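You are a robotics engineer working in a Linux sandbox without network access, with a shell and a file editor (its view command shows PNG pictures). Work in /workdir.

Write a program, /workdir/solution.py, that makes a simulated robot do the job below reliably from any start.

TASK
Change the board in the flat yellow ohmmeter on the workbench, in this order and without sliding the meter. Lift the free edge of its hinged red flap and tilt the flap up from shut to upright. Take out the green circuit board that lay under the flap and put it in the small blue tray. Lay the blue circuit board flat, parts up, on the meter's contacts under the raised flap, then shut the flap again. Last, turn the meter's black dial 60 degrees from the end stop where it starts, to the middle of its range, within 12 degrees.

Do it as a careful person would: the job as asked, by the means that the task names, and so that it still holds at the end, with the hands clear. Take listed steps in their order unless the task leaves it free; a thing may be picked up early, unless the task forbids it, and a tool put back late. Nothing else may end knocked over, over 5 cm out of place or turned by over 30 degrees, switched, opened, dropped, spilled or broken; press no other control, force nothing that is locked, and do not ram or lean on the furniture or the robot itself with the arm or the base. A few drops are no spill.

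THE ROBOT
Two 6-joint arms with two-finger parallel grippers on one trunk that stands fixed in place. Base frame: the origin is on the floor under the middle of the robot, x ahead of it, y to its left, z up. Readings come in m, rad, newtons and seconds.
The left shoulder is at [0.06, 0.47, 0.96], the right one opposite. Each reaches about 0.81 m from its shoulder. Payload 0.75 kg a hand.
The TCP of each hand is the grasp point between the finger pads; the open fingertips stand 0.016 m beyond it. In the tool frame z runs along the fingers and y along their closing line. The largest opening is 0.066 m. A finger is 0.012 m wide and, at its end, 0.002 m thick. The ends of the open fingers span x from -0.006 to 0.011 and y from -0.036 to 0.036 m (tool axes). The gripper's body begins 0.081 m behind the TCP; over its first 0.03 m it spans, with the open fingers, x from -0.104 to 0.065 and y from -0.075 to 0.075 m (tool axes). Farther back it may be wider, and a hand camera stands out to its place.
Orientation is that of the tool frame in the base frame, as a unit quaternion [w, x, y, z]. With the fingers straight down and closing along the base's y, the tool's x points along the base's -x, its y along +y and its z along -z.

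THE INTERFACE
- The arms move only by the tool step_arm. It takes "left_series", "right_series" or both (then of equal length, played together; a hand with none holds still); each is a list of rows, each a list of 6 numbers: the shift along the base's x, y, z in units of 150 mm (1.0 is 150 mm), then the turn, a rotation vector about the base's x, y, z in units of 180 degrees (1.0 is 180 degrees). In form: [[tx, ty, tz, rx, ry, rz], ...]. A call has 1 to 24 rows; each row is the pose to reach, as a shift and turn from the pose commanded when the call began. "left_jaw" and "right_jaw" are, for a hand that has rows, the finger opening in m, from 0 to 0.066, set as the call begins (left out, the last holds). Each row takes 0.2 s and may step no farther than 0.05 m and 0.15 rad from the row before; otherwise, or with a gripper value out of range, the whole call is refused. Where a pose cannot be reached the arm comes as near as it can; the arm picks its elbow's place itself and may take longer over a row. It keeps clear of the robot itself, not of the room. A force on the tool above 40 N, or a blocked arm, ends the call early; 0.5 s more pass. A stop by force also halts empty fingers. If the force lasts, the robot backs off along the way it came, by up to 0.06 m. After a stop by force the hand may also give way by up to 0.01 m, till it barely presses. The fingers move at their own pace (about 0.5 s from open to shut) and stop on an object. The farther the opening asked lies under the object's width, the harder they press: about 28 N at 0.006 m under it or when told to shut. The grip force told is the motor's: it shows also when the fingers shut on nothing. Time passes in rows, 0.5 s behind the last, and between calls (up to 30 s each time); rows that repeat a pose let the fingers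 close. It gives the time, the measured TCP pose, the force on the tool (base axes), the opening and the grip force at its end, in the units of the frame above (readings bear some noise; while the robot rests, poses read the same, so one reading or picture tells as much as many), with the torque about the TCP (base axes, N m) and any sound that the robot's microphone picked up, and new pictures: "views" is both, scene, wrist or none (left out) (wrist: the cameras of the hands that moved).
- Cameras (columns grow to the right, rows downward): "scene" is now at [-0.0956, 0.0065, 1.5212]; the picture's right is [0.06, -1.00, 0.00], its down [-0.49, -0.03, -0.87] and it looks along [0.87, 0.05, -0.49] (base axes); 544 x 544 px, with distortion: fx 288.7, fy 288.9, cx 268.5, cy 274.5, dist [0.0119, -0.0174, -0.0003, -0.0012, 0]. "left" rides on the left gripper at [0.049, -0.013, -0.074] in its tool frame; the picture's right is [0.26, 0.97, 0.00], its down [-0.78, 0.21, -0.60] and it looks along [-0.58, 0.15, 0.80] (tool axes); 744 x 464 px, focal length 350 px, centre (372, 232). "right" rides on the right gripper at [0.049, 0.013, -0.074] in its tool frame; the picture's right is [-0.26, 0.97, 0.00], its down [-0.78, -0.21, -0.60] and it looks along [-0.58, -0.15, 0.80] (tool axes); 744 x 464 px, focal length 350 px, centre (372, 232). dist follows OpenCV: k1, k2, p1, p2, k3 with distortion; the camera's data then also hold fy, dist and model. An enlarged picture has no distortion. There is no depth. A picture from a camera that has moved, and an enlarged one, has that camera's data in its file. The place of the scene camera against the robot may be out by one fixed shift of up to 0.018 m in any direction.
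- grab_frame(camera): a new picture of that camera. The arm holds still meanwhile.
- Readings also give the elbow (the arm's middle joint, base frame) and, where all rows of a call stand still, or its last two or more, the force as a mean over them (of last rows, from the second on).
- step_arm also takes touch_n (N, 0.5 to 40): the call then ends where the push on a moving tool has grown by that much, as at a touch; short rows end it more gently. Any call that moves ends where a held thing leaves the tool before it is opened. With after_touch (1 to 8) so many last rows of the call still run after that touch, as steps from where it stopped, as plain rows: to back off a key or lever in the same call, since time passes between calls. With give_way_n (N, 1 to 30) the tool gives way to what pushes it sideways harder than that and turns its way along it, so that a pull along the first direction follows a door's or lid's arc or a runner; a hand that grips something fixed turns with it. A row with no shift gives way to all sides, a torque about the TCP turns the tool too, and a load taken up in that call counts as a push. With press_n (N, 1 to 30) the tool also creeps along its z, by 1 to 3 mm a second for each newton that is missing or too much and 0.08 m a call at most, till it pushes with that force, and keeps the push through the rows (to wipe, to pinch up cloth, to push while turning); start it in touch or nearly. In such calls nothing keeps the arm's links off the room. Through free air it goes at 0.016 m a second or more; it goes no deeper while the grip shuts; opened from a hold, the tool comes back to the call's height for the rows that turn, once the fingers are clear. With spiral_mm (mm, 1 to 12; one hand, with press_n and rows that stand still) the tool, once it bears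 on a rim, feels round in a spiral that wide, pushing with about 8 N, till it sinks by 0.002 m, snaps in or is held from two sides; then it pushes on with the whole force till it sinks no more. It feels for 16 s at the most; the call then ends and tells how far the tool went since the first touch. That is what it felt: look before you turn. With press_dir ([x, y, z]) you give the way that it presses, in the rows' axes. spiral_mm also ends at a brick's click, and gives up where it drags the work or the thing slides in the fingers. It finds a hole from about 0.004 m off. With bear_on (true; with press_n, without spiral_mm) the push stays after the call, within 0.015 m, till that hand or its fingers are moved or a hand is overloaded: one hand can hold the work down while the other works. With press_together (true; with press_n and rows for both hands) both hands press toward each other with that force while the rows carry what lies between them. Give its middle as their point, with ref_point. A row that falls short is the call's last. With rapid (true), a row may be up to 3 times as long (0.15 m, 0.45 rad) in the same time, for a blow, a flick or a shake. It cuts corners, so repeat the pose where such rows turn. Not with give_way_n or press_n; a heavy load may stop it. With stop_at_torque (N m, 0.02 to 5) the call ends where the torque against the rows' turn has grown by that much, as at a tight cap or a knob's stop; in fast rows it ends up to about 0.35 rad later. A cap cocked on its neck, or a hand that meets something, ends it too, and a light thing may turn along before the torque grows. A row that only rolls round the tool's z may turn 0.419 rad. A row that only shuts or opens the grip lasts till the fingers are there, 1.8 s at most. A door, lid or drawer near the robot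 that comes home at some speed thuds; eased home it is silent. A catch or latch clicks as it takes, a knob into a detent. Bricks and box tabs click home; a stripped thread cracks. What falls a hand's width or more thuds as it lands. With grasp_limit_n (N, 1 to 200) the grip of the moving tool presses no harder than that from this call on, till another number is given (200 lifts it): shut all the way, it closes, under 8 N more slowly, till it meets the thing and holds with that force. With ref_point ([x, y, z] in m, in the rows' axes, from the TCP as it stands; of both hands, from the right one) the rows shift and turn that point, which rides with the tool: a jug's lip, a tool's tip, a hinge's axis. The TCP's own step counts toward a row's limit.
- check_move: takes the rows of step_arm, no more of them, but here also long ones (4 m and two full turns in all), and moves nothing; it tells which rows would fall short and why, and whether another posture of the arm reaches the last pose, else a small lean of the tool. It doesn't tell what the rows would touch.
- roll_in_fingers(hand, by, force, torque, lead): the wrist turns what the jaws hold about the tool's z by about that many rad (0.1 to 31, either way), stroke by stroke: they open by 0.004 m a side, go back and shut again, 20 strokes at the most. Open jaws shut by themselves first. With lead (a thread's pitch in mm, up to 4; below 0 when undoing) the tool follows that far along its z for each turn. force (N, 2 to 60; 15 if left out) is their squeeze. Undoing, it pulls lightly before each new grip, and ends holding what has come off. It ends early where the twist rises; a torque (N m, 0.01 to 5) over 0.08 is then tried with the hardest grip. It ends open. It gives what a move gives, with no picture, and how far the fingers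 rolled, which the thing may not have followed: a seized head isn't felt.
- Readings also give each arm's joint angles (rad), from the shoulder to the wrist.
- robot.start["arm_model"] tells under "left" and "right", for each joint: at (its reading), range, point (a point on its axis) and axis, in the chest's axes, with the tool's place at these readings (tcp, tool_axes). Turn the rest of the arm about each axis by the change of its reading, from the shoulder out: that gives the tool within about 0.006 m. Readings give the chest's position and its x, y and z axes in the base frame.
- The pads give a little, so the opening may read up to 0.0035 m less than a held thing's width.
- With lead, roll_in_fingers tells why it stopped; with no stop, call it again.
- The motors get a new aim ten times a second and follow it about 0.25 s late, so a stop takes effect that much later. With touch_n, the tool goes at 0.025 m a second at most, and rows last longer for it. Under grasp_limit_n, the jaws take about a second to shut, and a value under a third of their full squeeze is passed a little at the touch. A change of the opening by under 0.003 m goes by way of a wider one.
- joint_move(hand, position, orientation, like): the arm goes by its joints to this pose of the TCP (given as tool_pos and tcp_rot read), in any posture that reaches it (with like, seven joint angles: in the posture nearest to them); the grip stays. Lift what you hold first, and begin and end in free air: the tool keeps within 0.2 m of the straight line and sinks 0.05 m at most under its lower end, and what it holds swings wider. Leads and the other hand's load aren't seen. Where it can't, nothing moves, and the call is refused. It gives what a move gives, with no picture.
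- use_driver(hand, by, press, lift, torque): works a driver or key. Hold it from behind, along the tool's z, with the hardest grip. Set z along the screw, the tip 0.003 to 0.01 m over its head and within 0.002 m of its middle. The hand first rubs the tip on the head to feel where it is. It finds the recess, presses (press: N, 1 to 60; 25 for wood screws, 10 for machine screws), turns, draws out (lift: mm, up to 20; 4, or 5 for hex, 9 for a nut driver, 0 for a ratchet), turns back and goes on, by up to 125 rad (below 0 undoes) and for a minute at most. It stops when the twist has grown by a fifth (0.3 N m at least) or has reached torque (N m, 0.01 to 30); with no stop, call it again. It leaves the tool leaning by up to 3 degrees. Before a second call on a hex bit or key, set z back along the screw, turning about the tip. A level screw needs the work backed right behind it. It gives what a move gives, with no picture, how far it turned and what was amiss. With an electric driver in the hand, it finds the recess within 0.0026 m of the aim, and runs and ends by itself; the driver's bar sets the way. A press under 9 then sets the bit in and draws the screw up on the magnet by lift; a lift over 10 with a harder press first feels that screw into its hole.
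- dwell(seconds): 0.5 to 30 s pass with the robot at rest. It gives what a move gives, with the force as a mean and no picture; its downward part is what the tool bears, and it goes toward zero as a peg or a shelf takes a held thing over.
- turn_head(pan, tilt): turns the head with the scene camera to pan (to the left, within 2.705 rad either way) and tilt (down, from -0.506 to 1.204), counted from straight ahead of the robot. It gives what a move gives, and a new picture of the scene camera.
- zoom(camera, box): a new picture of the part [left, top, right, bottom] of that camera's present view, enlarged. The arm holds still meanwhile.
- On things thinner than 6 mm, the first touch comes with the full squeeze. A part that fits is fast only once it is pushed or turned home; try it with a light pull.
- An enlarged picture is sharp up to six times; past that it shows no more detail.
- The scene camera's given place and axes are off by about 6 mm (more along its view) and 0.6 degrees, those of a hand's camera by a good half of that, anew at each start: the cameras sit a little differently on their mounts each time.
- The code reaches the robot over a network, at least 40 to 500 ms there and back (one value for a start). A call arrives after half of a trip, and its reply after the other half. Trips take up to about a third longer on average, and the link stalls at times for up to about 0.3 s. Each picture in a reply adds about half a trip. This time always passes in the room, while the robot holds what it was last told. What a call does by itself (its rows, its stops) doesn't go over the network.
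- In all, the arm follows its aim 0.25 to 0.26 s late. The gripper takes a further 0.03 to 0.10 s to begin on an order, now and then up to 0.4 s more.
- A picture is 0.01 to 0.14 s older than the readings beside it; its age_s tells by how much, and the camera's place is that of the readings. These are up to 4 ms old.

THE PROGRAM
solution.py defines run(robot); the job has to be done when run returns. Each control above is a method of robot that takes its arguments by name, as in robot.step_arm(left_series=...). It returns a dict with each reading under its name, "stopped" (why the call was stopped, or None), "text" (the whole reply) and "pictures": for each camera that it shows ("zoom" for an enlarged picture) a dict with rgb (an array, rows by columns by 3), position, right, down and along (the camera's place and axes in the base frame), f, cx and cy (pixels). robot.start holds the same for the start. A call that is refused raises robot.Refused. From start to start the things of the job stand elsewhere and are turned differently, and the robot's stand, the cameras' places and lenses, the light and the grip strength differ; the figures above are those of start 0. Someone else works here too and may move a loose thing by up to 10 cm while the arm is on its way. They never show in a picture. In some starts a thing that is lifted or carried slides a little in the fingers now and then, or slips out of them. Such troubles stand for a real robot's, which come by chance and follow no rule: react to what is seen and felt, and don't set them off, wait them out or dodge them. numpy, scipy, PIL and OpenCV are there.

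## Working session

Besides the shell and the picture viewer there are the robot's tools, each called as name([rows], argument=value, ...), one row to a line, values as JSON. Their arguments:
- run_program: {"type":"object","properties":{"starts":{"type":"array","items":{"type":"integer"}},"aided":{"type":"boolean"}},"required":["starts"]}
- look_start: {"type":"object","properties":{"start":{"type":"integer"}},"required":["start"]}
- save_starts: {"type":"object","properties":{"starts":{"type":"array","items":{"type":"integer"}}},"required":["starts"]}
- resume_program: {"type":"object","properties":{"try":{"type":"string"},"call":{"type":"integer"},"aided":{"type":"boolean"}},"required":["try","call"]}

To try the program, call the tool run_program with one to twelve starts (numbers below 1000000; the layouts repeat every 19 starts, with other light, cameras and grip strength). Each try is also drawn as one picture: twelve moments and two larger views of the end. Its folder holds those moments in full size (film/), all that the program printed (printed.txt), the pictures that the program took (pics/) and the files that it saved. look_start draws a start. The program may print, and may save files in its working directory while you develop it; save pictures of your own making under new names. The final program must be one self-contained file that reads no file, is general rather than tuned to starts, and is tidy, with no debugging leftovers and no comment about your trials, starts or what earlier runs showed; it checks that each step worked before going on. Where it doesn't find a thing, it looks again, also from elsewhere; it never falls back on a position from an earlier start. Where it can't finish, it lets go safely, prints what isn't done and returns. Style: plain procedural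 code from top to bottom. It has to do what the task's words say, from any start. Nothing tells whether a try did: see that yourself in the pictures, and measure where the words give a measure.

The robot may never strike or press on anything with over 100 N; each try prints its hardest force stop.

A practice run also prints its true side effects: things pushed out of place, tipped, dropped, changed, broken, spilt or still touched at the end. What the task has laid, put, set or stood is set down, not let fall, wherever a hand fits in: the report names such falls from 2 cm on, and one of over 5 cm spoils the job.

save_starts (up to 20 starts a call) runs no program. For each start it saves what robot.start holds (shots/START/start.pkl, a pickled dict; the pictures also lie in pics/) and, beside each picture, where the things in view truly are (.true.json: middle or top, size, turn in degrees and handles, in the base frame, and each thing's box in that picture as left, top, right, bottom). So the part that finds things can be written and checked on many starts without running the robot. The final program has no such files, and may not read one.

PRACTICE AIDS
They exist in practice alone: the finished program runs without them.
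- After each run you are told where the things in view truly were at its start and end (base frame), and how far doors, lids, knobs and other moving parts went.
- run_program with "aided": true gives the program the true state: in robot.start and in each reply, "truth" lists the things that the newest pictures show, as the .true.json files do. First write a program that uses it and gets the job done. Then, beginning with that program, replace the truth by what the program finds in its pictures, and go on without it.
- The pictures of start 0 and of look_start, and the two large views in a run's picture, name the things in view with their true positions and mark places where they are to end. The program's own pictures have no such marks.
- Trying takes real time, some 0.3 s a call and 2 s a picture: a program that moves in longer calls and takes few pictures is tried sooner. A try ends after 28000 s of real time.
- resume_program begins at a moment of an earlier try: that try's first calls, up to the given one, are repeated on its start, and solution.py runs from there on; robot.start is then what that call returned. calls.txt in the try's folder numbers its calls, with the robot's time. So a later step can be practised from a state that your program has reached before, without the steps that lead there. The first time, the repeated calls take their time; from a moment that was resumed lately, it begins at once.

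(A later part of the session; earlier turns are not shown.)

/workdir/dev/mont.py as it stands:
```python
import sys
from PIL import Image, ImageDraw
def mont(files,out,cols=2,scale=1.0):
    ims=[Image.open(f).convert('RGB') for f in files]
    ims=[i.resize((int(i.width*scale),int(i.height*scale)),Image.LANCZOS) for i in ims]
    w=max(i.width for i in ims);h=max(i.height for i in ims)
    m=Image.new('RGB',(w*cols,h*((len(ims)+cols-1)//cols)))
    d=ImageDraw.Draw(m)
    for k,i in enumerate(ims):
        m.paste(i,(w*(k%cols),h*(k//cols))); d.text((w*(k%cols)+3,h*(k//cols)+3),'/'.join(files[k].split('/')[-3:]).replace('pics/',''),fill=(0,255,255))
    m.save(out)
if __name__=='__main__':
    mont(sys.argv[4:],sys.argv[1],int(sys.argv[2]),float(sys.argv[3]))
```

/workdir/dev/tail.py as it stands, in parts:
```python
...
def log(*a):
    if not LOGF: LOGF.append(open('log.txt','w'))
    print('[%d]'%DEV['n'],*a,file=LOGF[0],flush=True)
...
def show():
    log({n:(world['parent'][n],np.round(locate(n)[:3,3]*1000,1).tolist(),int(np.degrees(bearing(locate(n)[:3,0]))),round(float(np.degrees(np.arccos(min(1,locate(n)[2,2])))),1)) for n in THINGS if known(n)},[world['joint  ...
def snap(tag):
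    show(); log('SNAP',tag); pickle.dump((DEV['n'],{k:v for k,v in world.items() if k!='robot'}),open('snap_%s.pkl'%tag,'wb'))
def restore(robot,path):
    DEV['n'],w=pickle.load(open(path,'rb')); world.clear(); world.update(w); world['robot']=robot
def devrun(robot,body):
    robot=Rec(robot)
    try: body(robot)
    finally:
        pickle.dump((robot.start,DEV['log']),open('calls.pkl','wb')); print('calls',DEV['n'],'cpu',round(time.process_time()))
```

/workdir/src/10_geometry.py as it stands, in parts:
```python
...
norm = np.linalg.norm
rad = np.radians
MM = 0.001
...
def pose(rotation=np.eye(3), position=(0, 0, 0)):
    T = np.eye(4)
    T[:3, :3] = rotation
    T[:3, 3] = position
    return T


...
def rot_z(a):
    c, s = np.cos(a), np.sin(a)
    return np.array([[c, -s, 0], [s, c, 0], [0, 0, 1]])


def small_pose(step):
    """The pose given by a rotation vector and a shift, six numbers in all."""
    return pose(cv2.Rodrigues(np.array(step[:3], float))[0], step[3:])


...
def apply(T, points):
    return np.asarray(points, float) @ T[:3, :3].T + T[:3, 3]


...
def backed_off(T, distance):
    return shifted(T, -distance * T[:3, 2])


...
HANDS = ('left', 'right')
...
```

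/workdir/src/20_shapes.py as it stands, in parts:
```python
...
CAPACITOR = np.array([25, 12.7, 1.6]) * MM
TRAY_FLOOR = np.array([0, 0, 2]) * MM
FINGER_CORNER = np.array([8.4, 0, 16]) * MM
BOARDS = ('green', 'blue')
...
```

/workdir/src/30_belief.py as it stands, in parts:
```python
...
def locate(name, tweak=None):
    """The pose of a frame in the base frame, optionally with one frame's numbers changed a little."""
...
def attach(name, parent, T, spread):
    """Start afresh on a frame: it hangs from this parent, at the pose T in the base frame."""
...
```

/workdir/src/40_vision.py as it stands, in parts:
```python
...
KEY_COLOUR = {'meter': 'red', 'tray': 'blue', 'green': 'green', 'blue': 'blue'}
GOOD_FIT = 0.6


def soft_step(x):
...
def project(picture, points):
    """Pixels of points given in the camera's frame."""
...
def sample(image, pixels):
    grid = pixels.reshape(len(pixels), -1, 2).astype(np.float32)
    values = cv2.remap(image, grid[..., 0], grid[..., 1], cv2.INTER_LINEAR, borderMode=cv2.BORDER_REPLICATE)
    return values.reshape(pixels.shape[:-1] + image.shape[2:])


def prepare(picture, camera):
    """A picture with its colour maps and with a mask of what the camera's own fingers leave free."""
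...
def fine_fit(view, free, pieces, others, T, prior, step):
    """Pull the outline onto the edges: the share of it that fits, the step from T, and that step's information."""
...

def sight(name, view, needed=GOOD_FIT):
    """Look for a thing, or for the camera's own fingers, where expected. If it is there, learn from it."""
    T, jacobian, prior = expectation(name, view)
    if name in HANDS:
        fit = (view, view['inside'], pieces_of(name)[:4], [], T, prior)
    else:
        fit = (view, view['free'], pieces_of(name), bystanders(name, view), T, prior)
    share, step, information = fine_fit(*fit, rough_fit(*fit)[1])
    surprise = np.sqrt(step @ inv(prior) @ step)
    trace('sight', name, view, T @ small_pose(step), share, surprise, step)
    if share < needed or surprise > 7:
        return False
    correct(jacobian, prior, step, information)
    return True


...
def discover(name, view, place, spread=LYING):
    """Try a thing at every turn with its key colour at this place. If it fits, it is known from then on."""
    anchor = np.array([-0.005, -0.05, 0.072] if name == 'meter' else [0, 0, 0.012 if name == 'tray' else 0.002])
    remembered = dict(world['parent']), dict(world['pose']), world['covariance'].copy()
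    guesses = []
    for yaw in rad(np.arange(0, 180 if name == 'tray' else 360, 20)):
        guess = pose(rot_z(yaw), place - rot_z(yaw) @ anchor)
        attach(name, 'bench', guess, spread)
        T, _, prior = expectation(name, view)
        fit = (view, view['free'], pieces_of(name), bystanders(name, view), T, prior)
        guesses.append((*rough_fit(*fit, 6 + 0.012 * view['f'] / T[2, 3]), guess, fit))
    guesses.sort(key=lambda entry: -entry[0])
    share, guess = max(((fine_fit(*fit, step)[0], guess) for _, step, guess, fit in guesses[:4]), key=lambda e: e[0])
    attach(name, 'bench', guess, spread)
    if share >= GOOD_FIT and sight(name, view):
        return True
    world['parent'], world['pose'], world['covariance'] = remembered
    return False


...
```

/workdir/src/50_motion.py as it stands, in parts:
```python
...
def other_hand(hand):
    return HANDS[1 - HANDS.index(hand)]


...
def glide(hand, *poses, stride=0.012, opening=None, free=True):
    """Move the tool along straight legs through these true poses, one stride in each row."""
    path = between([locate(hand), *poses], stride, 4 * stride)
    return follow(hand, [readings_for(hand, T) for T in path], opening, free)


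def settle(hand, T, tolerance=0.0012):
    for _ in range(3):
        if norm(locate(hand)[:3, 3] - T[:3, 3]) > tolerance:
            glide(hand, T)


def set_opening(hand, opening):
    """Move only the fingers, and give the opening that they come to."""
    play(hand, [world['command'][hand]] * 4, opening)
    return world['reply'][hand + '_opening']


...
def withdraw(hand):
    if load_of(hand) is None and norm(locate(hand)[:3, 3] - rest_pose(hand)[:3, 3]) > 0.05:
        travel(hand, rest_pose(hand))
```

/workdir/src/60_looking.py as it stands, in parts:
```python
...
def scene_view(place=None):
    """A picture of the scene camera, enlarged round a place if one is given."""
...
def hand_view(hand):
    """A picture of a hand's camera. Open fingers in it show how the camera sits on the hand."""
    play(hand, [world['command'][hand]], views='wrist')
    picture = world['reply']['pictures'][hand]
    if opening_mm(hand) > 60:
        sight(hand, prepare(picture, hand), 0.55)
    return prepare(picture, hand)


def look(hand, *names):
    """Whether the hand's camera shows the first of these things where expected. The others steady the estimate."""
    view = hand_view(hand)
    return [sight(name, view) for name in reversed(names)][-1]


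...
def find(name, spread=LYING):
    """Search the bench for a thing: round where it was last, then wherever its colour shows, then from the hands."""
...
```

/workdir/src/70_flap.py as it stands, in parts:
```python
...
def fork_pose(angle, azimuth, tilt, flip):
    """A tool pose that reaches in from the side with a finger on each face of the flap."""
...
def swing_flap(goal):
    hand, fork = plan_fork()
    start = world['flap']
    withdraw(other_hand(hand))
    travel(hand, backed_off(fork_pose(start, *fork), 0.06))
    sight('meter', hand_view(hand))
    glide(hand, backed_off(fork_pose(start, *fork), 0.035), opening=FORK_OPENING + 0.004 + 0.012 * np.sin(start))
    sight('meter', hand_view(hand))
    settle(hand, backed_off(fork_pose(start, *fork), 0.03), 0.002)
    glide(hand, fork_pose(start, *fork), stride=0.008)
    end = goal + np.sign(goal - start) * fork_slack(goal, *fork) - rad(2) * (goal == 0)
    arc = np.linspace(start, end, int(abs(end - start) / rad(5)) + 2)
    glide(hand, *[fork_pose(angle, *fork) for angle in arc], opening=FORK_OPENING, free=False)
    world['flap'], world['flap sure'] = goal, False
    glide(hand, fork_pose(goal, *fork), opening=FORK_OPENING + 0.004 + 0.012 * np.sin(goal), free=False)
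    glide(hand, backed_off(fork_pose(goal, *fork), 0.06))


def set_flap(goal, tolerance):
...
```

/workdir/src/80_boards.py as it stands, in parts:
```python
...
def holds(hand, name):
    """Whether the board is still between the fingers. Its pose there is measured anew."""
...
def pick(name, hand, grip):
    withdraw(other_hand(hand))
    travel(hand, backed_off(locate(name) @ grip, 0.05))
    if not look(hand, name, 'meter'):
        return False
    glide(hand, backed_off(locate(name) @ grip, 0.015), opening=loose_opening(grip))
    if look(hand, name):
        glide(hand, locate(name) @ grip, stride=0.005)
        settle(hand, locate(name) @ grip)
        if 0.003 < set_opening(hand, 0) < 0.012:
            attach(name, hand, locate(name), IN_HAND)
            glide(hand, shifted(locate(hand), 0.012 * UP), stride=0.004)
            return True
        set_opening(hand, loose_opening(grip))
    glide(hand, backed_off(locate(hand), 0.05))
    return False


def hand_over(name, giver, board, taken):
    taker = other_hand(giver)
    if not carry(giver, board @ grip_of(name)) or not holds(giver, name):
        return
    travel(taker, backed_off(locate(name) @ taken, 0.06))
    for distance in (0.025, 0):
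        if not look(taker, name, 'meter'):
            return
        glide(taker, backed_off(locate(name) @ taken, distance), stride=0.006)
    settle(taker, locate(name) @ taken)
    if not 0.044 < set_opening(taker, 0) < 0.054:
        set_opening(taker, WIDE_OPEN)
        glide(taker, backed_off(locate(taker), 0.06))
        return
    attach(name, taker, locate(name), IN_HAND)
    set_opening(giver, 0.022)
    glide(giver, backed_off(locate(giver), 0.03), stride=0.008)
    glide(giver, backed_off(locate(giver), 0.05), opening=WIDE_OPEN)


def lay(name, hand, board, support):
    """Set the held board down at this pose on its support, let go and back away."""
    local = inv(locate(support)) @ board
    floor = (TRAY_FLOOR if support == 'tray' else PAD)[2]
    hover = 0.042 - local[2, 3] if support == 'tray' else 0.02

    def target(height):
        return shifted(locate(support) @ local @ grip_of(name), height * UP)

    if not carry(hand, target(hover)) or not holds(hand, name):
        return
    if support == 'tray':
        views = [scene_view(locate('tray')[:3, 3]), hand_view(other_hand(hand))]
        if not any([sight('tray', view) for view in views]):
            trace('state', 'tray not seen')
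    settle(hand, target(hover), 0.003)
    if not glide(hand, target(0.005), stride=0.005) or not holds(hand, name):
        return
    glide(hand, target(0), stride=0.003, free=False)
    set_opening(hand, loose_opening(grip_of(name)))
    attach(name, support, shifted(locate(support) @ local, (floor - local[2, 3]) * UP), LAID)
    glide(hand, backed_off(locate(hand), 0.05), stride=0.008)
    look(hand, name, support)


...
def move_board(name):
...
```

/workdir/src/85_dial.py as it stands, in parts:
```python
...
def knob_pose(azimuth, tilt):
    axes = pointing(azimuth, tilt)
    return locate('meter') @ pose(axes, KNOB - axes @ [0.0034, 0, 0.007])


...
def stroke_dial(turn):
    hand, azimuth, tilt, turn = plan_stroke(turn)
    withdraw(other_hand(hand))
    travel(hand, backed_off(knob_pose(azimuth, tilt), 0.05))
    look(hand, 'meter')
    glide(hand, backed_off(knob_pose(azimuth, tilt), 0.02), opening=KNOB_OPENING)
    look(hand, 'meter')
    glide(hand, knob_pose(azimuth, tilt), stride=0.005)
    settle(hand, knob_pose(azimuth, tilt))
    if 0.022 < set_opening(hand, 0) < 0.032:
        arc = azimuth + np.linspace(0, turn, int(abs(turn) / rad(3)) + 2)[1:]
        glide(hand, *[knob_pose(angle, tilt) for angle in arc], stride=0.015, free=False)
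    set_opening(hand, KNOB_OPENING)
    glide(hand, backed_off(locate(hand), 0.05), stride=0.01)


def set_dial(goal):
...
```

run_program(starts=[0])

```text
start 0: the program crashed; ended at 399 s after 205 calls; force stops 0; side effects: none; picture: runs/009_start0/film.png
truly, at the start (base frame, m): ohmmeter clamp middle [0.6, -0.088, 0.871], turned to -0.0 degrees (shut 0.0, open 100.0); circuit board middle [0.608, -0.088, 0.84], turned 90.0 degrees; parts tray middle [0.661, 0.14, 0.812], turned -165.0 degrees; circuit board middle [0.69, -0.218, 0.806], turned 134.0 degrees; ohmmeter range dial middle [0.586, 0.007, 0.846], turned to -0.0 degrees (shut 0.0, open 120.0); battery middle [0.59, -0.258, 0.807], turned 180.0 degrees; ohmmeter middle [0.608, -0.038, 0.833], turned -90.0 degrees
truly, at the end (base frame, m): ohmmeter clamp middle [0.663, -0.088, 0.926], turned to 95.5 degrees (shut 0.0, open 100.0); circuit board middle [0.66, 0.129, 0.81], turned 106.0 degrees; parts tray middle [0.661, 0.14, 0.812], turned -165.0 degrees; circuit board middle [0.716, -0.219, 0.806], turned 155.0 degrees; ohmmeter contacts top [0.608, -0.088, 0.834], turned -90.0 degrees; ohmmeter range dial middle [0.586, 0.007, 0.846], turned to 0.0 degrees (shut 0.0, open 120.0); battery middle [0.59, -0.258, 0.807], turned 180.0 degrees; workshop bench third drawer middle [0.745, -0.29, 0.698], slid to 0.0 (shut 0.0, open 0.33); iron rest middle [0.82, -0.37, 0.828], turned -90.0 degrees; soldering iron middle [0.867, -0.37, 0.849], turned -90.0 degrees; soldering iron cord middle [0.792, -0.429, 0.807]; ohmmeter middle [0.608, -0.038, 0.833], turned -90.0 degrees; solder wire dispenser middle [0.848, -0.1, 0.806], turned -90.0 degrees; soldering station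 temperature dial middle [0.891, -0.208, 0.834], turned to 0.0 degrees (shut 0.0, open 180.0); soldering station switch middle [0.895, -0.27, 0.835], turned to -0.0 degrees (shut 0.0, open 50.0); soldering station middle [0.97, -0.23, 0.847], turned -90.0 degrees
truly, parts that move: ohmmeter clamp turns from 0 (shut) to 100 (open) degrees: -0 at the start, -0 to 95.5 on the way, 95.5 at the end; ohmmeter range dial turns from 0 (shut) to 120 (open) degrees: -0 at the start, -0 to -0 on the way, 0 at the end; workshop bench third drawer slides from 0 (shut) to 330 (open) mm: 0 at the start, 0 to 0 on the way, 0 at the end; soldering station temperature dial turns from 0 (shut) to 180 (open) degrees: 0 at the start, 0 to 0 on the way, 0 at the end; soldering station switch turns from 0 (shut) to 50 (open) degrees: -0 at the start, -0 to -0 on the way, -0 at the end; pillar drill chuck guard turns from 0 (shut) to 120 (open) degrees: 0 at the start, 0 to 0 on the way, 0 at the end; pillar drill chuck turns from 0 (shut) to 360 (open) degrees: 0 at the start, 0 to 0 on the way, 0 at the end; pillar drill switch turns from 0 (shut) to 50 (open) degrees: -0 at the start, -0 to -0 on the way, -0 at the end
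calls 205 cpu 105
Traceback (most recent call last):
  File "solution.py", line 1462, in run
    def run(robot): devrun(robot,body)
                    ~~~~~~^^^^^^^^^^^^
  File "solution.py", line 1447, in devrun
    try: body(robot)
         ~~~~^^^^^^^
  File "solution.py", line 1457, in body
    move_board('blue'); snap('blue')
    ~~~~~~~~~~^^^^^^^^
  File "solution.py", line 1331, in move_board
    raise RuntimeError(f'the {name} board does not get into place')
RuntimeError: the blue board does not get into place
```

```bash
cd /workdir && awk '/SNAP open/{f=1} f' runs/009_start0/log.txt | sed -e 's/ dq .* F / F /' -e 's/\[array.*//' | cut -c1-200 | head -120
```

```text
[34] SNAP open
[34] state green meter
[36] move right at [ 587.9 -115.3  892.7] miss [ 0.4 -0.3  0.6] F [-14.7, -13.3, 0.2] open 0.0662
[37]   sight right  right camera  share 0.77 surprise 0.5 [ 0.5 -0.8 -1.4 -0.1 -0.   0. ]
[37]   sight meter  right camera  share 0.75 surprise 0.7 [13.4  1.4  3.1 -2.9  4.   0.9]
[37]   sight green  right camera  share 0.83 surprise 1.5 [ 7.6 -3.1  0.7  0.7  1.3  0.3]
[38] move right at [ 609.3 -109.6  863.2] miss [ 0.9 -0.2  0.1] F [-16.3, -11.7, 3.2] open 0.0216
[39]   sight green  right camera  share 0.79 surprise 1.1 [-3.3 -1.9 -0.3 -0.4 -0.5 -0.6]
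[40] move right at [ 617.  -106.8  852. ] miss [ 0.2 -0.5  0.5] F [-14.1, -10.9, 2.3] open 0.0216
[42] move right at [ 617.3 -107.8  862.7] miss [ 0.1 -0.8 -1.3] F [1.1, 1.5, -9.0] open 0.0063
[42] state green right
[43]   sight meter  right camera  share 0.77 surprise 1.6 [-0.3  0.1  0.7  0.6 -1.3 -0.1]
[43]   sight green  right camera  share 0.74 surprise 0.6 [-21.8   1.2   4.5   0.4   0.5   0.8]
[44] move right at [599.1 -82.5 870.7] miss [-0.7  1.1 -2.1] F [-19.1, -11.0, 0.5] open 0.0063
[45]   sight meter  right camera  share 0.82 surprise 0.8 [ 1.4  2.1  4.  -0.8  0.1  0.9]
[45]   sight green  right camera  share 0.70 surprise 0.9 [18.2 -1.4  0.2  0.2 -1.2 -0.1]
[46] move left at [528.4 -19.6 896.8] miss [-0.6 -0.4 -3.3] F [-13.2, 15.2, 1.7] open 0.0662
[47]   sight left   left camera   share 0.71 surprise 0.6 [ 1.   0.2  2.1  1.   0.7 -0.4]
[47]   sight meter  left camera   share 0.84 surprise 1.8 [-53.5  54.   58.8   3.4   0.    2.3]
[47]   sight green  left camera   share 0.59 surprise 1.3 [-2.1  0.7 -1.8  0.  -0.9 -0.1]
[47] state green right
[48]   sight meter  right camera  share 0.83 surprise 1.5 [0.2 0.3 0.8 0.3 0.  0.6]
[48]   sight green  right camera  share 0.69 surprise 0.1 [ 0.5  0.2  2.3  0.1 -0.1 -0. ]
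[49] move right at [602.9 -83.5 872.6] miss [ 0.6  0.7 -0.8] F [-20.4, -12.2, -0.1] open 0.0063
[50]   sight meter  right camera  share 0.84 surprise 0.6 [ 0.6  0.7  0.  -0.2  0.2  0.3]
[50]   sight green  right camera  share 0.69 surprise 0.0 [ 0.6  0.7 -0.7 -0.   0.  -0.1]
[51] move left at [534.3 -19.5 903.7] miss [ 0.5 -0.1 -0.6] F [-16.8, 15.7, -0.2] open 0.0662
[52]   sight left   left camera   share 0.71 surprise 0.3 [ 0.8 -0.1  1.2  0.   0.  -0. ]
[52]   sight meter  left camera   share 0.89 surprise 1.7 [-0.2  0.7 -2.7 -0.6 -1.5  0.7]
[52]   sight green  left camera   share 0.61 surprise 1.2 [-2.   1.   0.5  0.1 -0.6 -0.3]
[53] move left at [551.5 -38.9 880.6] miss [ 0.3  0.8 -1.5] F [-19.8, 19.5, 0.7] open 0.0662
[54]   sight left   left camera   share 0.79 surprise 0.3 [ 1.  -0.1  0.8  0.   0.  -0. ]
[54]   sight meter  left camera   share 0.81 surprise 1.0 [ 1.1  2.7  2.  -0.7 -0.3 -0.9]
[54]   sight green  left camera   share 0.61 surprise 0.6 [-1.8  0.2 -1.9  0.1 -0.1 -0. ]
[55] move left at [562.7 -54.4 865.3] miss [-1.2 -0.6 -0.3] F [-23.3, 21.0, 1.1] open 0.0662
[58] move right at [ 594.1 -100.3  898. ] miss [ 0.4 -0.8  0.8] F [21.6, 13.4, -4.3] open 0.021
[59] move right at [ 578.6 -127.2  937.8] miss [-0.8 -0.5  0. ] F [8.9, 6.1, -4.0] open 0.0661
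[59] state green left
[60]   sight meter  left camera   share 0.88 surprise 1.3 [ 2.6 -3.   3.   0.9  0.   0.4]
[60]   sight green  left camera   share 0.67 surprise 1.4 [-15.6   2.5  -6.9  -1.8   1.6   1.8]
[61] move left at [655.4 160.9 853.8] miss [1.4 1.9 1. ] F [-1.4, -0.3, 4.9] open 0.0487
[62]   sight meter  left camera   share 0.63 surprise 0.4 [-4.2  2.4  3.5  0.7 -0.3  0.8]
[62]   sight green  left camera   share 0.68 surprise 0.8 [ 6.7  7.6  0.1 -1.2  0.1  0.4]
[64]   sight right  right camera  share 0.60 surprise 0.4 [ 0.6 -0.7 -1.  -0.  -0.  -0. ]
[64]   sight tray   scene camera  share 0.63 surprise 2.2 [-2.3 -7.1  2.4 -1.4  0.5 -0. ]
[64]   sight tray   right camera  share 0.59 surprise 0.9 [-4.7 -3.4  4.1 -0.7 -0.5 -0.6]
[65] move left at [654.5 162.6 851. ] miss [ 1.3  1.7 -0.7] F [24.5, -6.3, -2.5] open 0.0487
[66] move left at [652.5 160.7 825.3] miss [-0.8 -0.2 -2.6] F [-3.4, 2.0, 4.5] open 0.0487
[67]   sight meter  left camera   share 0.56 surprise 0.7 [ 2.5 -1.8  1.2 -0.2  0.3 -0.2]
[67]   sight green  left camera   share 0.62 surprise 1.9 [  6.6 -52.4  -3.1  -1.2  -0.3  -1.7]
[68] move left at [654.2 160.4 823.3] miss [ 0.2  1.3 -2.1] F [-29.2, 8.9, 3.6] open 0.0487
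[70] move left at [644.  195.3 857. ] miss [ 0.3  1.1 -0.1] F [27.1, -7.2, -6.6] open 0.0557
[71]   sight tray   left camera   share 0.76 surprise 1.9 [ 0.2 -0.8 -2.1  3.1  0.5 -1.2]
[71]   sight green  left camera   share 0.62 surprise 3.6 [-0.6 -4.2 29.   4.9 -3.1  2.5]
[71] state green tray
[71] {'meter': ('bench', [608.0, -29.2, 796.2], 0, 0.1), 'tray': ('bench', [659.2, 148.2, 795.9], 14, 0.5), 'green': ('tray', [658.8, 137.0, 799.7], -73, 0.5), 'blue': ('bench', [689.9, -209.7, 795.7]
[71] SNAP green
[71] state blue bench
[72] move left at [ 283.6  492.7 1118.8] miss [-0.  -0.2  2.3] F [11.1, 0.6, 7.2] open 0.066
[73] move right at [ 645.8 -228.7  858. ] miss [-0.6  0.2  0.8] F [-18.8, -4.0, 2.7] open 0.0661
[74]   sight right  right camera  share 0.69 surprise 0.3 [ 0.4  0.5 -0.8 -0.  -0.   0. ]
[74]   sight meter  right camera  share 0.61 surprise 1.5 [ 3.6  0.8 -5.4  2.3  1.8  2.4]
[74]   sight blue   right camera  share 0.86 surprise 2.6 [ 4.8  2.3  2.3 -1.5  0.6 -1.6]
[75] move right at [ 658.6 -212.1  828.4] miss [-0.7 -0.4 -0.3] F [-20.3, -7.4, 3.7] open 0.022
[76]   sight blue   right camera  share 0.76 surprise 2.1 [ 3.5  1.7  2.   0.4 -1.2 -0.4]
[77] move right at [ 665.7 -204.6  814.6] miss [ 1.5 -0.7 -1.2] F [-24.4, -7.2, 3.1] open 0.022
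[78] move right at [ 660.7 -202.2  813.8] miss [-3.5  1.6 -2.1] F [26.0, 7.6, -6.8] open 0.022
[79] move right at [ 665.6 -203.3  819.2] miss [1.4 0.6 3.3] F [2.4, 0.3, -7.3] open 0.022
[80] move right at [ 666.9 -204.5  820.1] miss [ 2.7 -0.7  4.3] F [-2.5, -0.3, 3.0] open 0.022
[83] move right at [ 650.1 -232.6  856. ] miss [-0.7 -2.4 -3.9] F [23.1, 6.8, -5.6] open 0.0221
[84]   sight blue   scene camera  share 0.80 surprise 0.6 [  2.8  -2.1 -79.5  -1.8   2.1   0.5]
[84] state blue bench
[85] move right at [ 647.6 -230.8  858.4] miss [-0.   0.1  1.5] F [23.2, 6.1, -4.0] open 0.0656
[86]   sight right  right camera  share 0.64 surprise 0.9 [ 0.   0.3 -0.9 -0.1 -0.1  0.2]
[86]   sight meter  right camera  share 0.64 surprise 0.9 [-1.7 -3.9  1.1  0.4  0.3  0.4]
[86]   sight blue   right camera  share 0.88 surprise 2.8 [ 0.1  6.7  0.8 -1.4  1.6 -1.3]
[87] move right at [ 659.4 -215.4  825.8] miss [ 0.7 -1.9 -1.6] F [-20.3, -7.1, 3.9] open 0.022
[88]   sight blue   right camera  share 0.74 surprise 2.2 [ 4.8  0.1  2.2  1.1 -0.9 -0.6]
[89] move right at [ 662.9 -204.2  815.5] miss [-0.3  1.4  0.5] F [-23.4, -6.3, 2.7] open 0.022
[90] move right at [ 662.9 -204.7  815. ] miss [-0.3  0.9 -0.1] F [-23.3, -5.7, 3.5] open 0.0218
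[93] move right at [ 646.8 -231.8  852.2] miss [-1.9 -0.2 -2.8] F [20.5, 6.0, -6.0] open 0.0221
[94]   sight blue   scene camera  share 0.80 surprise 0.5 [  3.7  -1.6 -65.2  -2.4   3.    0.6]
[94] state blue bench
[95] move right at [ 643.5 -232.5  856.2] miss [-1.8  0.5 -0.3] F [22.8, 6.2, -4.0] open 0.0661
[96]   sight right  right camera  share 0.71 surprise 0.3 [ 0.7  0.4 -0.4  0.  -0.  -0. ]
[96]   sight meter  right camera  share 0.68 surprise 1.5 [-3.5 -7.1  1.7  1.   0.1  0.2]
[96]   sight blue   right camera  share 0.86 surprise 2.7 [-0.7  3.8  1.2 -1.   1.2 -1.9]
[97] move right at [ 656.5 -215.8  825.6] miss [ 0.3 -0.4 -1.2] F [-20.9, -7.1, 3.1] open 0.022
[98]   sight blue   right camera  share 0.76 surprise 1.7 [ 5.6 -1.   0.9  0.4 -0.7  0. ]
[99] move right at [ 662.2 -209.5  814.5] miss [ 1.6 -2.1  0.1] F [-21.7, -7.1, 3.5] open 0.022
[100] move right at [ 662.1 -205.7  815.7] miss [1.4 1.8 1.3] F [11.5, 2.2, -3.7] open 0.022
[101] move right at [ 659.6 -208.6  813.8] miss [-1.  -1.2 -0.6] F [3.5, 2.1, -5.4] open 0.022
[102] move right at [ 662.3 -208.6  815. ] miss [ 1.5 -1.1  0.5] F [17.7, 4.5, -4.3] open 0.022
[105] move right at [ 648.1 -233.2  853.7] miss [ 1.   0.3 -2.2] F [22.8, 6.3, -5.8] open 0.022
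[106]   sight blue   scene camera  share 0.81 surprise 1.4 [   3.7   -4.9 -214.4   -0.5    2.2    0.6]
[106] state blue bench
[107] move right at [ 646.6 -241.8  852. ] miss [-0.9 -1.6 -1.5] F [-21.5, -4.0, 2.6] open 0.0657
[108]   sight right  right camera  share 0.76 surprise 1.1 [ 0.1  0.2 -0.7 -0.2 -0.1  0.3]
[108]   sight meter  right camera  share 0.66 surprise 2.0 [  0.2 -10.3   0.9   2.    1.1   1. ]
[108]   sight blue   right camera  share 0.73 surprise 2.5 [-15.5   1.4   4.8  -2.7  -1.   -4.8]
[109] move right at [ 659.1 -220.7  824.7] miss [-0.   0.6  1.7] F [-19.4, -5.5, 3.4] open 0.0224
[110]   sight blue   right camera  share 0.72 surprise 3.2 [15.2  3.  -1.3  2.4  1.7  2.4]
[111] move right at [ 662.7 -214.1  812.6] miss [ 0.7 -2.  -0.9] F [-23.0, -6.9, 3.5] open 0.0224
[112] move right at [ 661.6 -211.1  812. ] miss [-0.4  1.  -1.5] F [-23.7, -6.4, 3.7] open 0.0224
[113] move right at [ 660.4 -211.2  812.9] miss [-1.6  0.9 -0.7] F [27.0, 7.8, -7.8] open 0.0224
[114] move right at [ 661.9 -213.4  812.6] miss [-0.1 -1.3 -0.9] F [5.4, 1.2, -2.8] open 0.0224
[117] move right at [ 650.2 -242.6  851.5] miss [0.3 1.1 0. ] F [23.9, 5.7, -5.6] open 0.0219
[118]   sight blue   scene camera  share 0.81 surprise 0.2 [  4.4  -4.2 -35.2  -0.2   0.7  -0.1]
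[118] state blue bench
[119] move right at [ 655.  -246.4  852.7] miss [ 2.3 -2.1 -0.3] F [-23.5, -3.9, 1.4] open 0.0655
[120]   sight right  right camera  share 0.72 surprise 1.1 [-0.3  0.  -0.6 -0.2 -0.1  0.3]
[120]   sight meter  right camera  share 0.62 surprise 1.4 [-3.4 -2.7  1.6  0.7  0.6 -1.2]
[120]   sight blue   right camera  share 0.70 surprise 2.8 [-20.5   0.1   5.1  -2.4  -0.1  -4.3]
[121] move right at [ 663.7 -225.1  824.1] miss [ 1.2 -1.4  1.2] F [-5.4, -1.8, 4.2] open 0.0219
[122]   sight blue   right camera  share 0.67 surprise 3.0 [ 7.7  0.9  3.6  1.4 -1.3  1.3]
[123] move right at [ 664.5 -214.2  811.9] miss [-0.5 -0.2  0.1] F [-24.7, -7.1, 4.1] open 0.0219
[126] move right at [ 654.2 -244.4  847.4] miss [-0.7 -0.  -1.5] F [25.9, 6.6, -6.0] open 0.022
[127]   sight blue   scene camera  share 0.81 surprise 0.1 [  4.   -5.1 -17.6  -0.    0.7   0. ]
[127] state blue bench
[128] move right at [ 650.7 -246.9  848.5] miss [ 0.2  0.2 -1.9] F [23.8, 3.3, -6.3] open 0.066
```

```bash
cd /workdir/runs/009_start0 && python3 ../../dev/mont.py /tmp/a.png 2 1 o074_blue.jpg o076_blue.jpg o086_blue.jpg o088_blue.jpg o054_green.jpg o064_tray.jpg; grep -n "step_arm" calls.txt | sed -n 60,75p | cut -c1-250; python3 - <<'E'
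import pickle
s,L=pickle.load(open('calls.pkl','rb'))
for i,(k,a,o) in enumerate(L,1):
    if a.get('right_jaw')==0: print(i,o['right_opening'],o['right_grasp_force'])
E
```

```text
76:76 171.6 s step_arm
77:77 173.5 s step_arm
78:78 174.7 s step_arm
79:79 175.8 s step_arm
80:80 177.0 s step_arm
81:81 178.7 s step_arm
82:82 180.4 s step_arm
83:83 182.4 s step_arm
85:85 188.3 s step_arm
86:86 189.2 s step_arm
87:87 191.5 s step_arm
88:88 192.4 s step_arm
89:89 194.4 s step_arm
90:90 195.5 s step_arm
91:91 197.4 s step_arm
92:92 198.9 s step_arm
41 0.0063 27.9
81 0.0 21.9
91 0.0138 28.3
103 0.0131 28.1
115 0.013 27.7
124 0.013 28.1
134 0.013 27.7
145 0.0 20.3
157 0.013 27.6
166 0.0127 27.5
178 0.013 28.1
190 0.0128 27.9
202 0.0129 27.9
```

View /tmp/a.png

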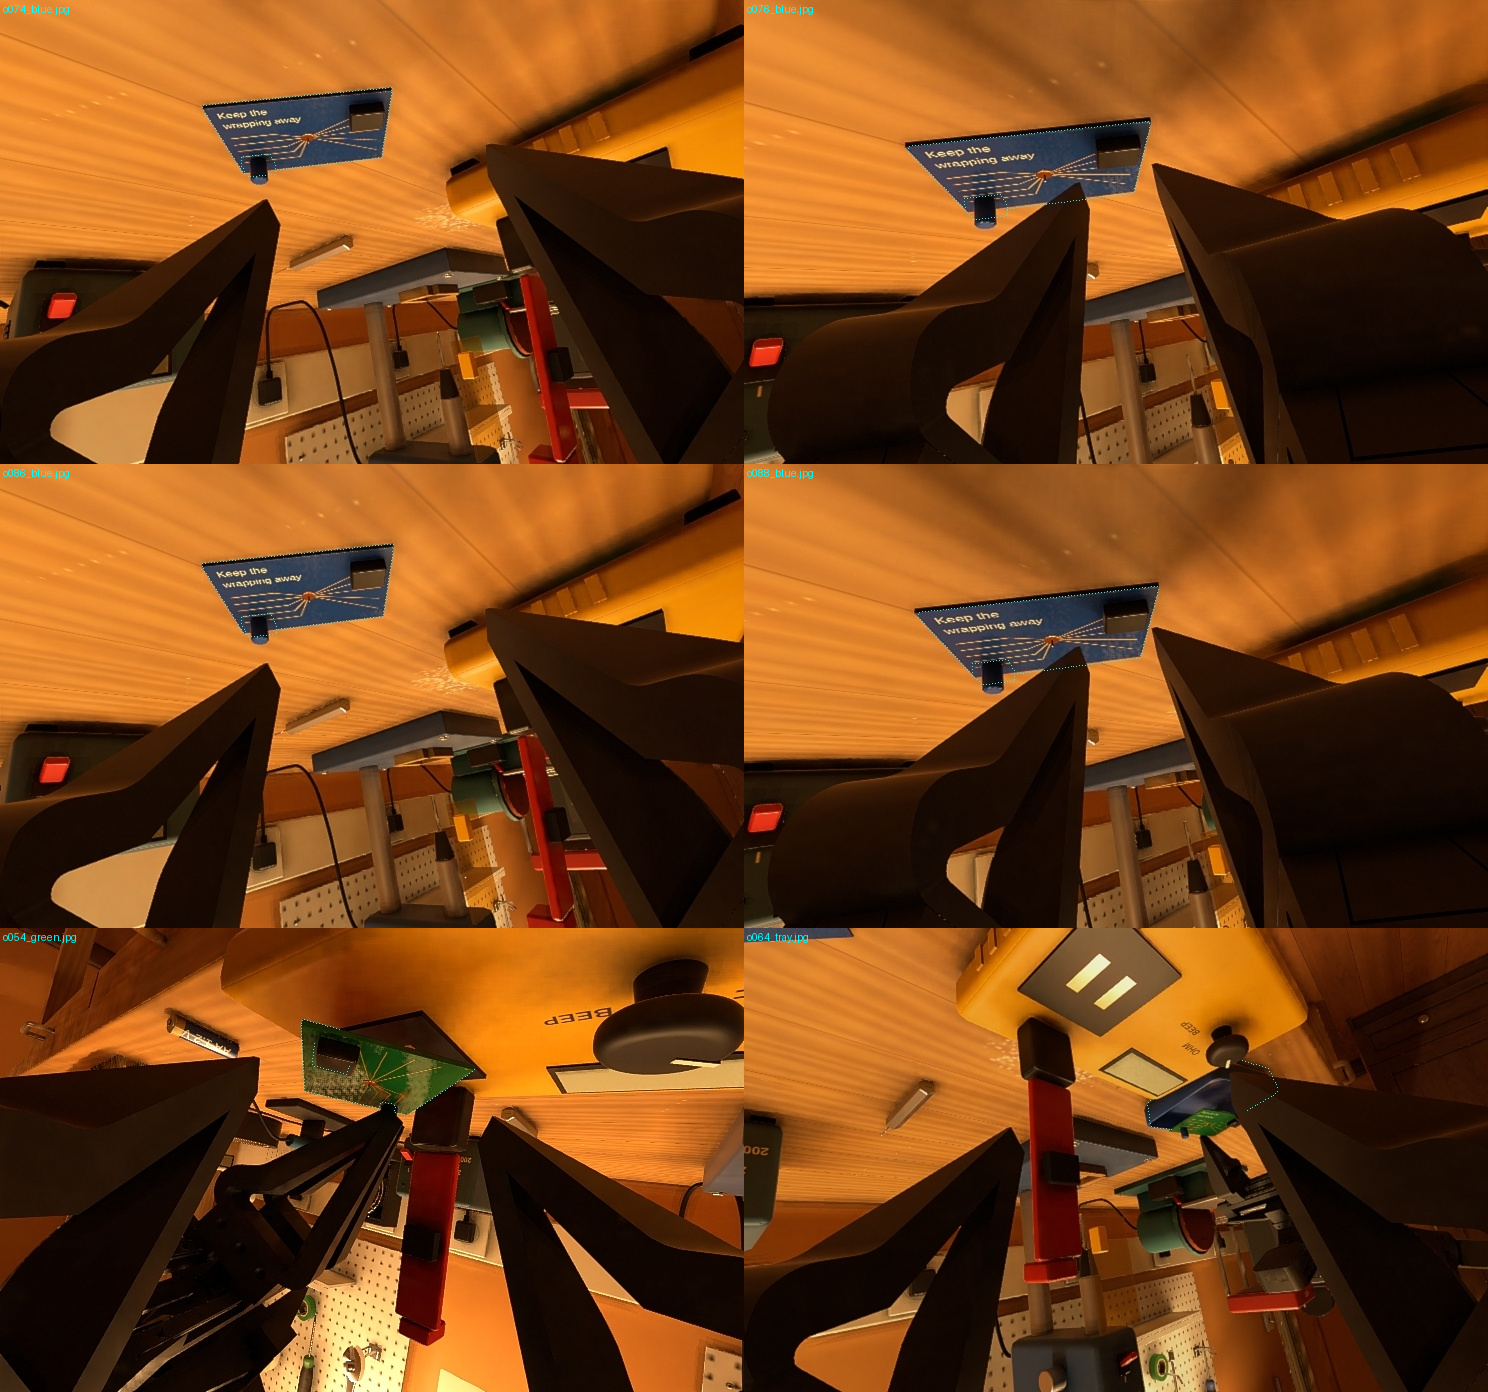

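```bash
cd /workdir/runs/009_start0 && ls pics | grep zoom.png | tr '\n' ' '; ls o06[0-9]* o07[01]*; python3 - <<'E'
import pickle,cv2
s,L=pickle.load(open('calls.pkl','rb'))
cv2.imwrite('/tmp/z63.png',L[62][2]['pictures']['zoom']['rgb'][...,::-1])
E
python3 ../../dev/mont.py /tmp/a.png 2 0.9 o060_green.jpg o062_green.jpg o067_green.jpg o071_green.jpg /tmp/z63.png o011_blue.jpg
```

```text
005_zoom.png 008_zoom.png 010_zoom.png 011_zoom.png 012_zoom.png 013_zoom.png 028_zoom.png 041_zoom.png 079_zoom.png 103_zoom.png 115_zoom.png 128_zoom.png 142_zoom.png 152_zoom.png 163_zoom.png 175_zoom.png 188_zoom.png 198_zoom.png 211_zoom.png 224_zoom.png 237_zoom.png o060_green.jpg
o060_meter.jpg
o062_green.jpg
o062_meter.jpg
o064_tray.jpg
o067_green.jpg
o067_meter.jpg
o071_green.jpg
o071_tray.jpg
```

View /tmp/a.png

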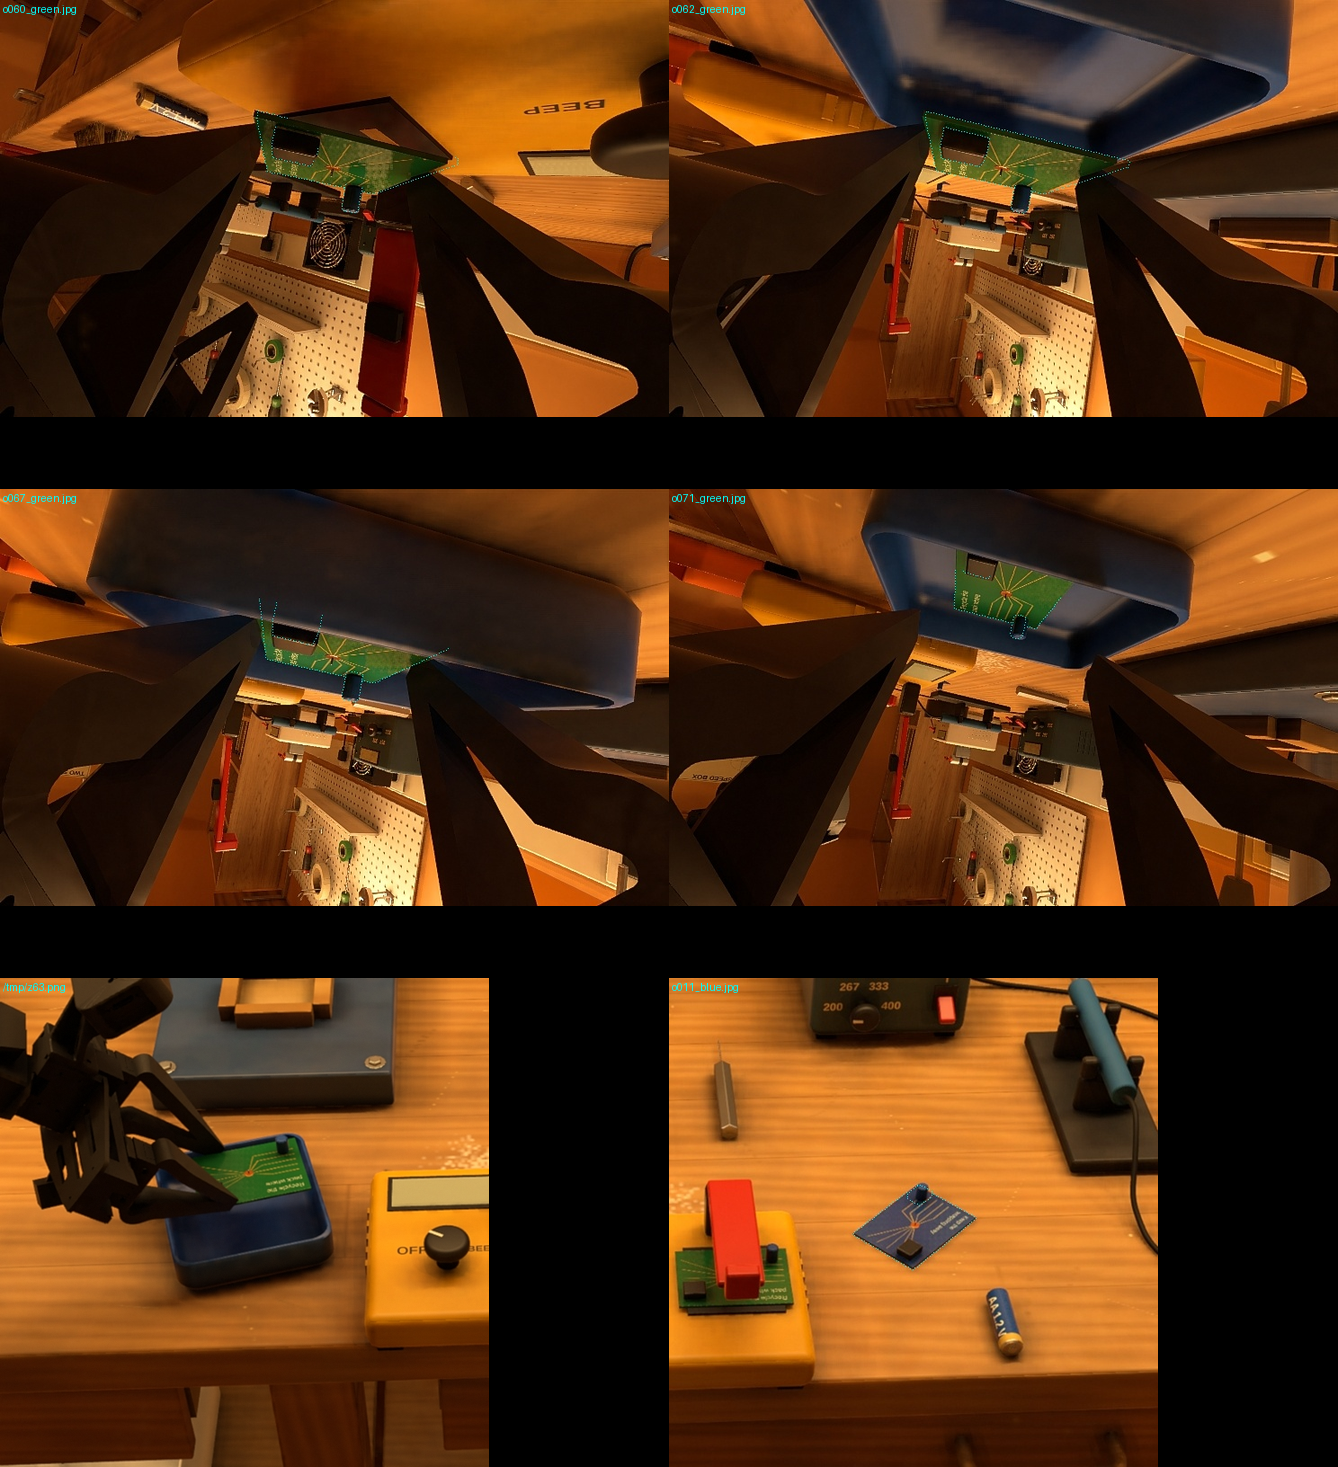

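```bash
cd /workdir && python3 - <<'E'
p='src/40_vision.py'; s=open(p).read()
s=s.replace('''def sight(name, view, needed=GOOD_FIT):''','''def turned_round(view, T):
    """Whether a board at this pose in the camera's frame shows its black chip in the opposite corner."""
    def tint(points):
        r, g, b = np.log(sample(view['smooth'], project(view, apply(T, points))) + 8).T
        return np.mean(np.maximum(g, b) - r)

    return tint(CHIP_TOP) > tint(CHIP_TOP * (-1, -1, 1)) + 0.4


def sight(name, view, needed=FAIR_FIT):''')
s=s.replace("if share < needed or surprise > 7:","if share < needed or surprise > 7 or name in BOARDS and turned_round(view, T @ small_pose(step)):")
s=s.replace("GOOD_FIT = 0.6\n","GOOD_FIT = 0.6\nFAIR_FIT = 0.5\n")
s=s.replace('''    attach(name, 'bench', guess, spread)
    if share >= GOOD_FIT and sight(name, view):
        return True
''','''    for turn in (0, np.pi) if share >= GOOD_FIT else ():
        attach(name, 'bench', guess @ pose(rot_z(turn)), spread)
        if sight(name, view, GOOD_FIT):
            return True
''')
s=s.replace("share, guess = max(((fine_fit(*fit, step)[0], guess) for _, step, guess, fit in guesses[:4]), key=lambda e: e[0])",
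"""fits = [(*fine_fit(*fit, step)[:2], guess) for _, step, guess, fit in guesses[:4]]
    share, step, guess = max(fits, key=lambda entry: entry[0])
    guess = guess @ pose(rot_z(step[2]), (step[3], step[4], 0))""")
open(p,'w').write(s)
p='src/20_shapes.py'; s=open(p).read()
s=s.replace("TRAY_FLOOR = np.array([0, 0, 2]) * MM","CHIP_TOP = np.array([[x, y, 6.3] for x in (-28, -25, -22) for y in (-17.5, -15.5, -13.5)]) * MM\nTRAY_FLOOR = np.array([0, 0, 3.5]) * MM")
open(p,'w').write(s)
p='src/50_motion.py'; s=open(p).read()
a=s.index("def settle("); b=s.index("def set_opening(")
s=s[:a]+'''def close_in(hand, T, start, tolerance=0.0028):
    """Glide to a pose. Friction spoils small corrections, so after a miss go back to the start and come again."""
    for attempt in range(3):
        if attempt:
            glide(hand, start)
        if not glide(hand, T, stride=0.005) or norm(locate(hand)[:3, 3] - T[:3, 3]) < tolerance:
            return


'''+s[b:]
open(p,'w').write(s)
p='src/60_looking.py'; s=open(p).read()
s=s.replace("sight(hand, prepare(picture, hand), 0.55)","sight(hand, prepare(picture, hand), GOOD_FIT)")
open(p,'w').write(s)
p='src/70_flap.py'; s=open(p).read()
s=s.replace("""    settle(hand, backed_off(fork_pose(start, *fork), 0.03), 0.002)
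    glide(hand, fork_pose(start, *fork), stride=0.008)
""","""    close_in(hand, backed_off(fork_pose(start, *fork), 0.025), backed_off(fork_pose(start, *fork), 0.04), 0.004)
    glide(hand, fork_pose(start, *fork), stride=0.008)
""").replace("glide(hand, backed_off(fork_pose(start, *fork), 0.035), opening","glide(hand, backed_off(fork_pose(start, *fork), 0.04), opening")
open(p,'w').write(s)
p='src/80_boards.py'; s=open(p).read()
s=s.replace("""        glide(hand, locate(name) @ grip, stride=0.005)
        settle(hand, locate(name) @ grip)
""","""        close_in(hand, locate(name) @ grip, backed_off(locate(name) @ grip, 0.015))
""")
s=s.replace("""    for distance in (0.025, 0):
        if not look(taker, name, 'meter'):
            return
        glide(taker, backed_off(locate(name) @ taken, distance), stride=0.006)
    settle(taker, locate(name) @ taken)
""","""    if not look(taker, name, 'meter'):
        return
    glide(taker, backed_off(locate(name) @ taken, 0.025), stride=0.008)
    look(taker, name, 'meter')
    close_in(taker, locate(name) @ taken, backed_off(locate(name) @ taken, 0.025))
""")
s=s.replace("""        views = [scene_view(locate('tray')[:3, 3]), hand_view(other_hand(hand))]""","""        views = [scene_view(locate('tray')[:3, 3]), hand_view(hand)]""")
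s=s.replace("""    settle(hand, target(hover), 0.003)
    if not glide(hand, target(0.005), stride=0.005) or not holds(hand, name):
        return
""","""    if not glide(hand, target(hover - 0.005), target(0.007), stride=0.005) or not holds(hand, name):
        return
""")
open(p,'w').write(s)
p='src/85_dial.py'; s=open(p).read()
s=s.replace("""    glide(hand, knob_pose(azimuth, tilt), stride=0.005)
    settle(hand, knob_pose(azimuth, tilt))
""","""    close_in(hand, knob_pose(azimuth, tilt), backed_off(knob_pose(azimuth, tilt), 0.02), 0.002)
""")
open(p,'w').write(s)
E
cat > dev/e3.py <<'E'
def body(robot):
    restore(robot,'/workdir/runs/009_start0/snap_green.pkl')
    find('blue'); show()
    move_board('blue'); snap('blue')
    set_flap(0,rad(3)); snap('shut')
    set_dial(0); snap('dial')
    for hand in HANDS: withdraw(hand)
    scene_view(locate('meter')[:3,3])
def run(robot): devrun(robot,body)
E
cat > dev/lg.sh <<'E'
#!/bin/bash
# usage: lg.sh run [from [to]]
sed -e 's/ dq .* F / F /' -e 's/\[array.*//' -e 's/ camera */ /' -e 's/  */ /g' /workdir/runs/$1*/log.txt | awk -v a=${2:-0} -v b=${3:-9999} '{n=substr($1,2)+0} n>=a&&n<=b' | cut -c1-${W:-170}
E
chmod +x dev/lg.sh; grep -n settle src/*; python3 dev/build.py dev/tail.py dev/e3.py
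```

```text
(no output)
```

resume_program(try="009_start0", call=71)

```text
start 0: the program ran to its end; ended at 298 s after 62 calls; force stops 0; side effects: none; picture: runs/010_start0/film.png
truly, at the start (base frame, m): ohmmeter clamp middle [0.6, -0.088, 0.871], turned to -0.0 degrees (shut 0.0, open 100.0); circuit board middle [0.608, -0.088, 0.84], turned 90.0 degrees; parts tray middle [0.661, 0.14, 0.812], turned -165.0 degrees; circuit board middle [0.69, -0.218, 0.806], turned 134.0 degrees; ohmmeter range dial middle [0.586, 0.007, 0.846], turned to -0.0 degrees (shut 0.0, open 120.0); battery middle [0.59, -0.258, 0.807], turned 180.0 degrees; ohmmeter middle [0.608, -0.038, 0.833], turned -90.0 degrees
truly, at the end (base frame, m): ohmmeter clamp middle [0.6, -0.088, 0.871], turned to -0.0 degrees (shut 0.0, open 100.0); circuit board middle [0.66, 0.128, 0.81], turned 105.0 degrees; parts tray middle [0.661, 0.14, 0.812], turned -165.0 degrees; circuit board middle [0.606, -0.09, 0.84], turned 92.0 degrees; ohmmeter contacts top [0.608, -0.088, 0.834], turned -90.0 degrees; ohmmeter range dial middle [0.585, 0.007, 0.846], turned to 60.8 degrees (shut 0.0, open 120.0); hand brush middle [0.615, -0.58, 0.839], turned 93.0 degrees
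truly, parts that move: ohmmeter clamp turns from 0 (shut) to 100 (open) degrees: -0 at the start, -0 to 95.8 on the way, -0 at the end; ohmmeter range dial turns from 0 (shut) to 120 (open) degrees: -0 at the start, -0 to 60.8 on the way, 60.8 at the end; workshop bench third drawer slides from 0 (shut) to 330 (open) mm: 0 at the start, 0 to 0 on the way, 0 at the end; soldering station temperature dial turns from 0 (shut) to 180 (open) degrees: 0 at the start, 0 to 0 on the way, 0 at the end; soldering station switch turns from 0 (shut) to 50 (open) degrees: -0 at the start, -0 to -0 on the way, -0 at the end; pillar drill chuck guard turns from 0 (shut) to 120 (open) degrees: 0 at the start, 0 to 0 on the way, 0 at the end; pillar drill chuck turns from 0 (shut) to 360 (open) degrees: 0 at the start, 0 to 0 on the way, 0 at the end; pillar drill quill slides from 0 (shut) to 60 (open) mm: -0 at the start, -0 to -0 on the way, -0 at the end
calls 133 cpu 18
```

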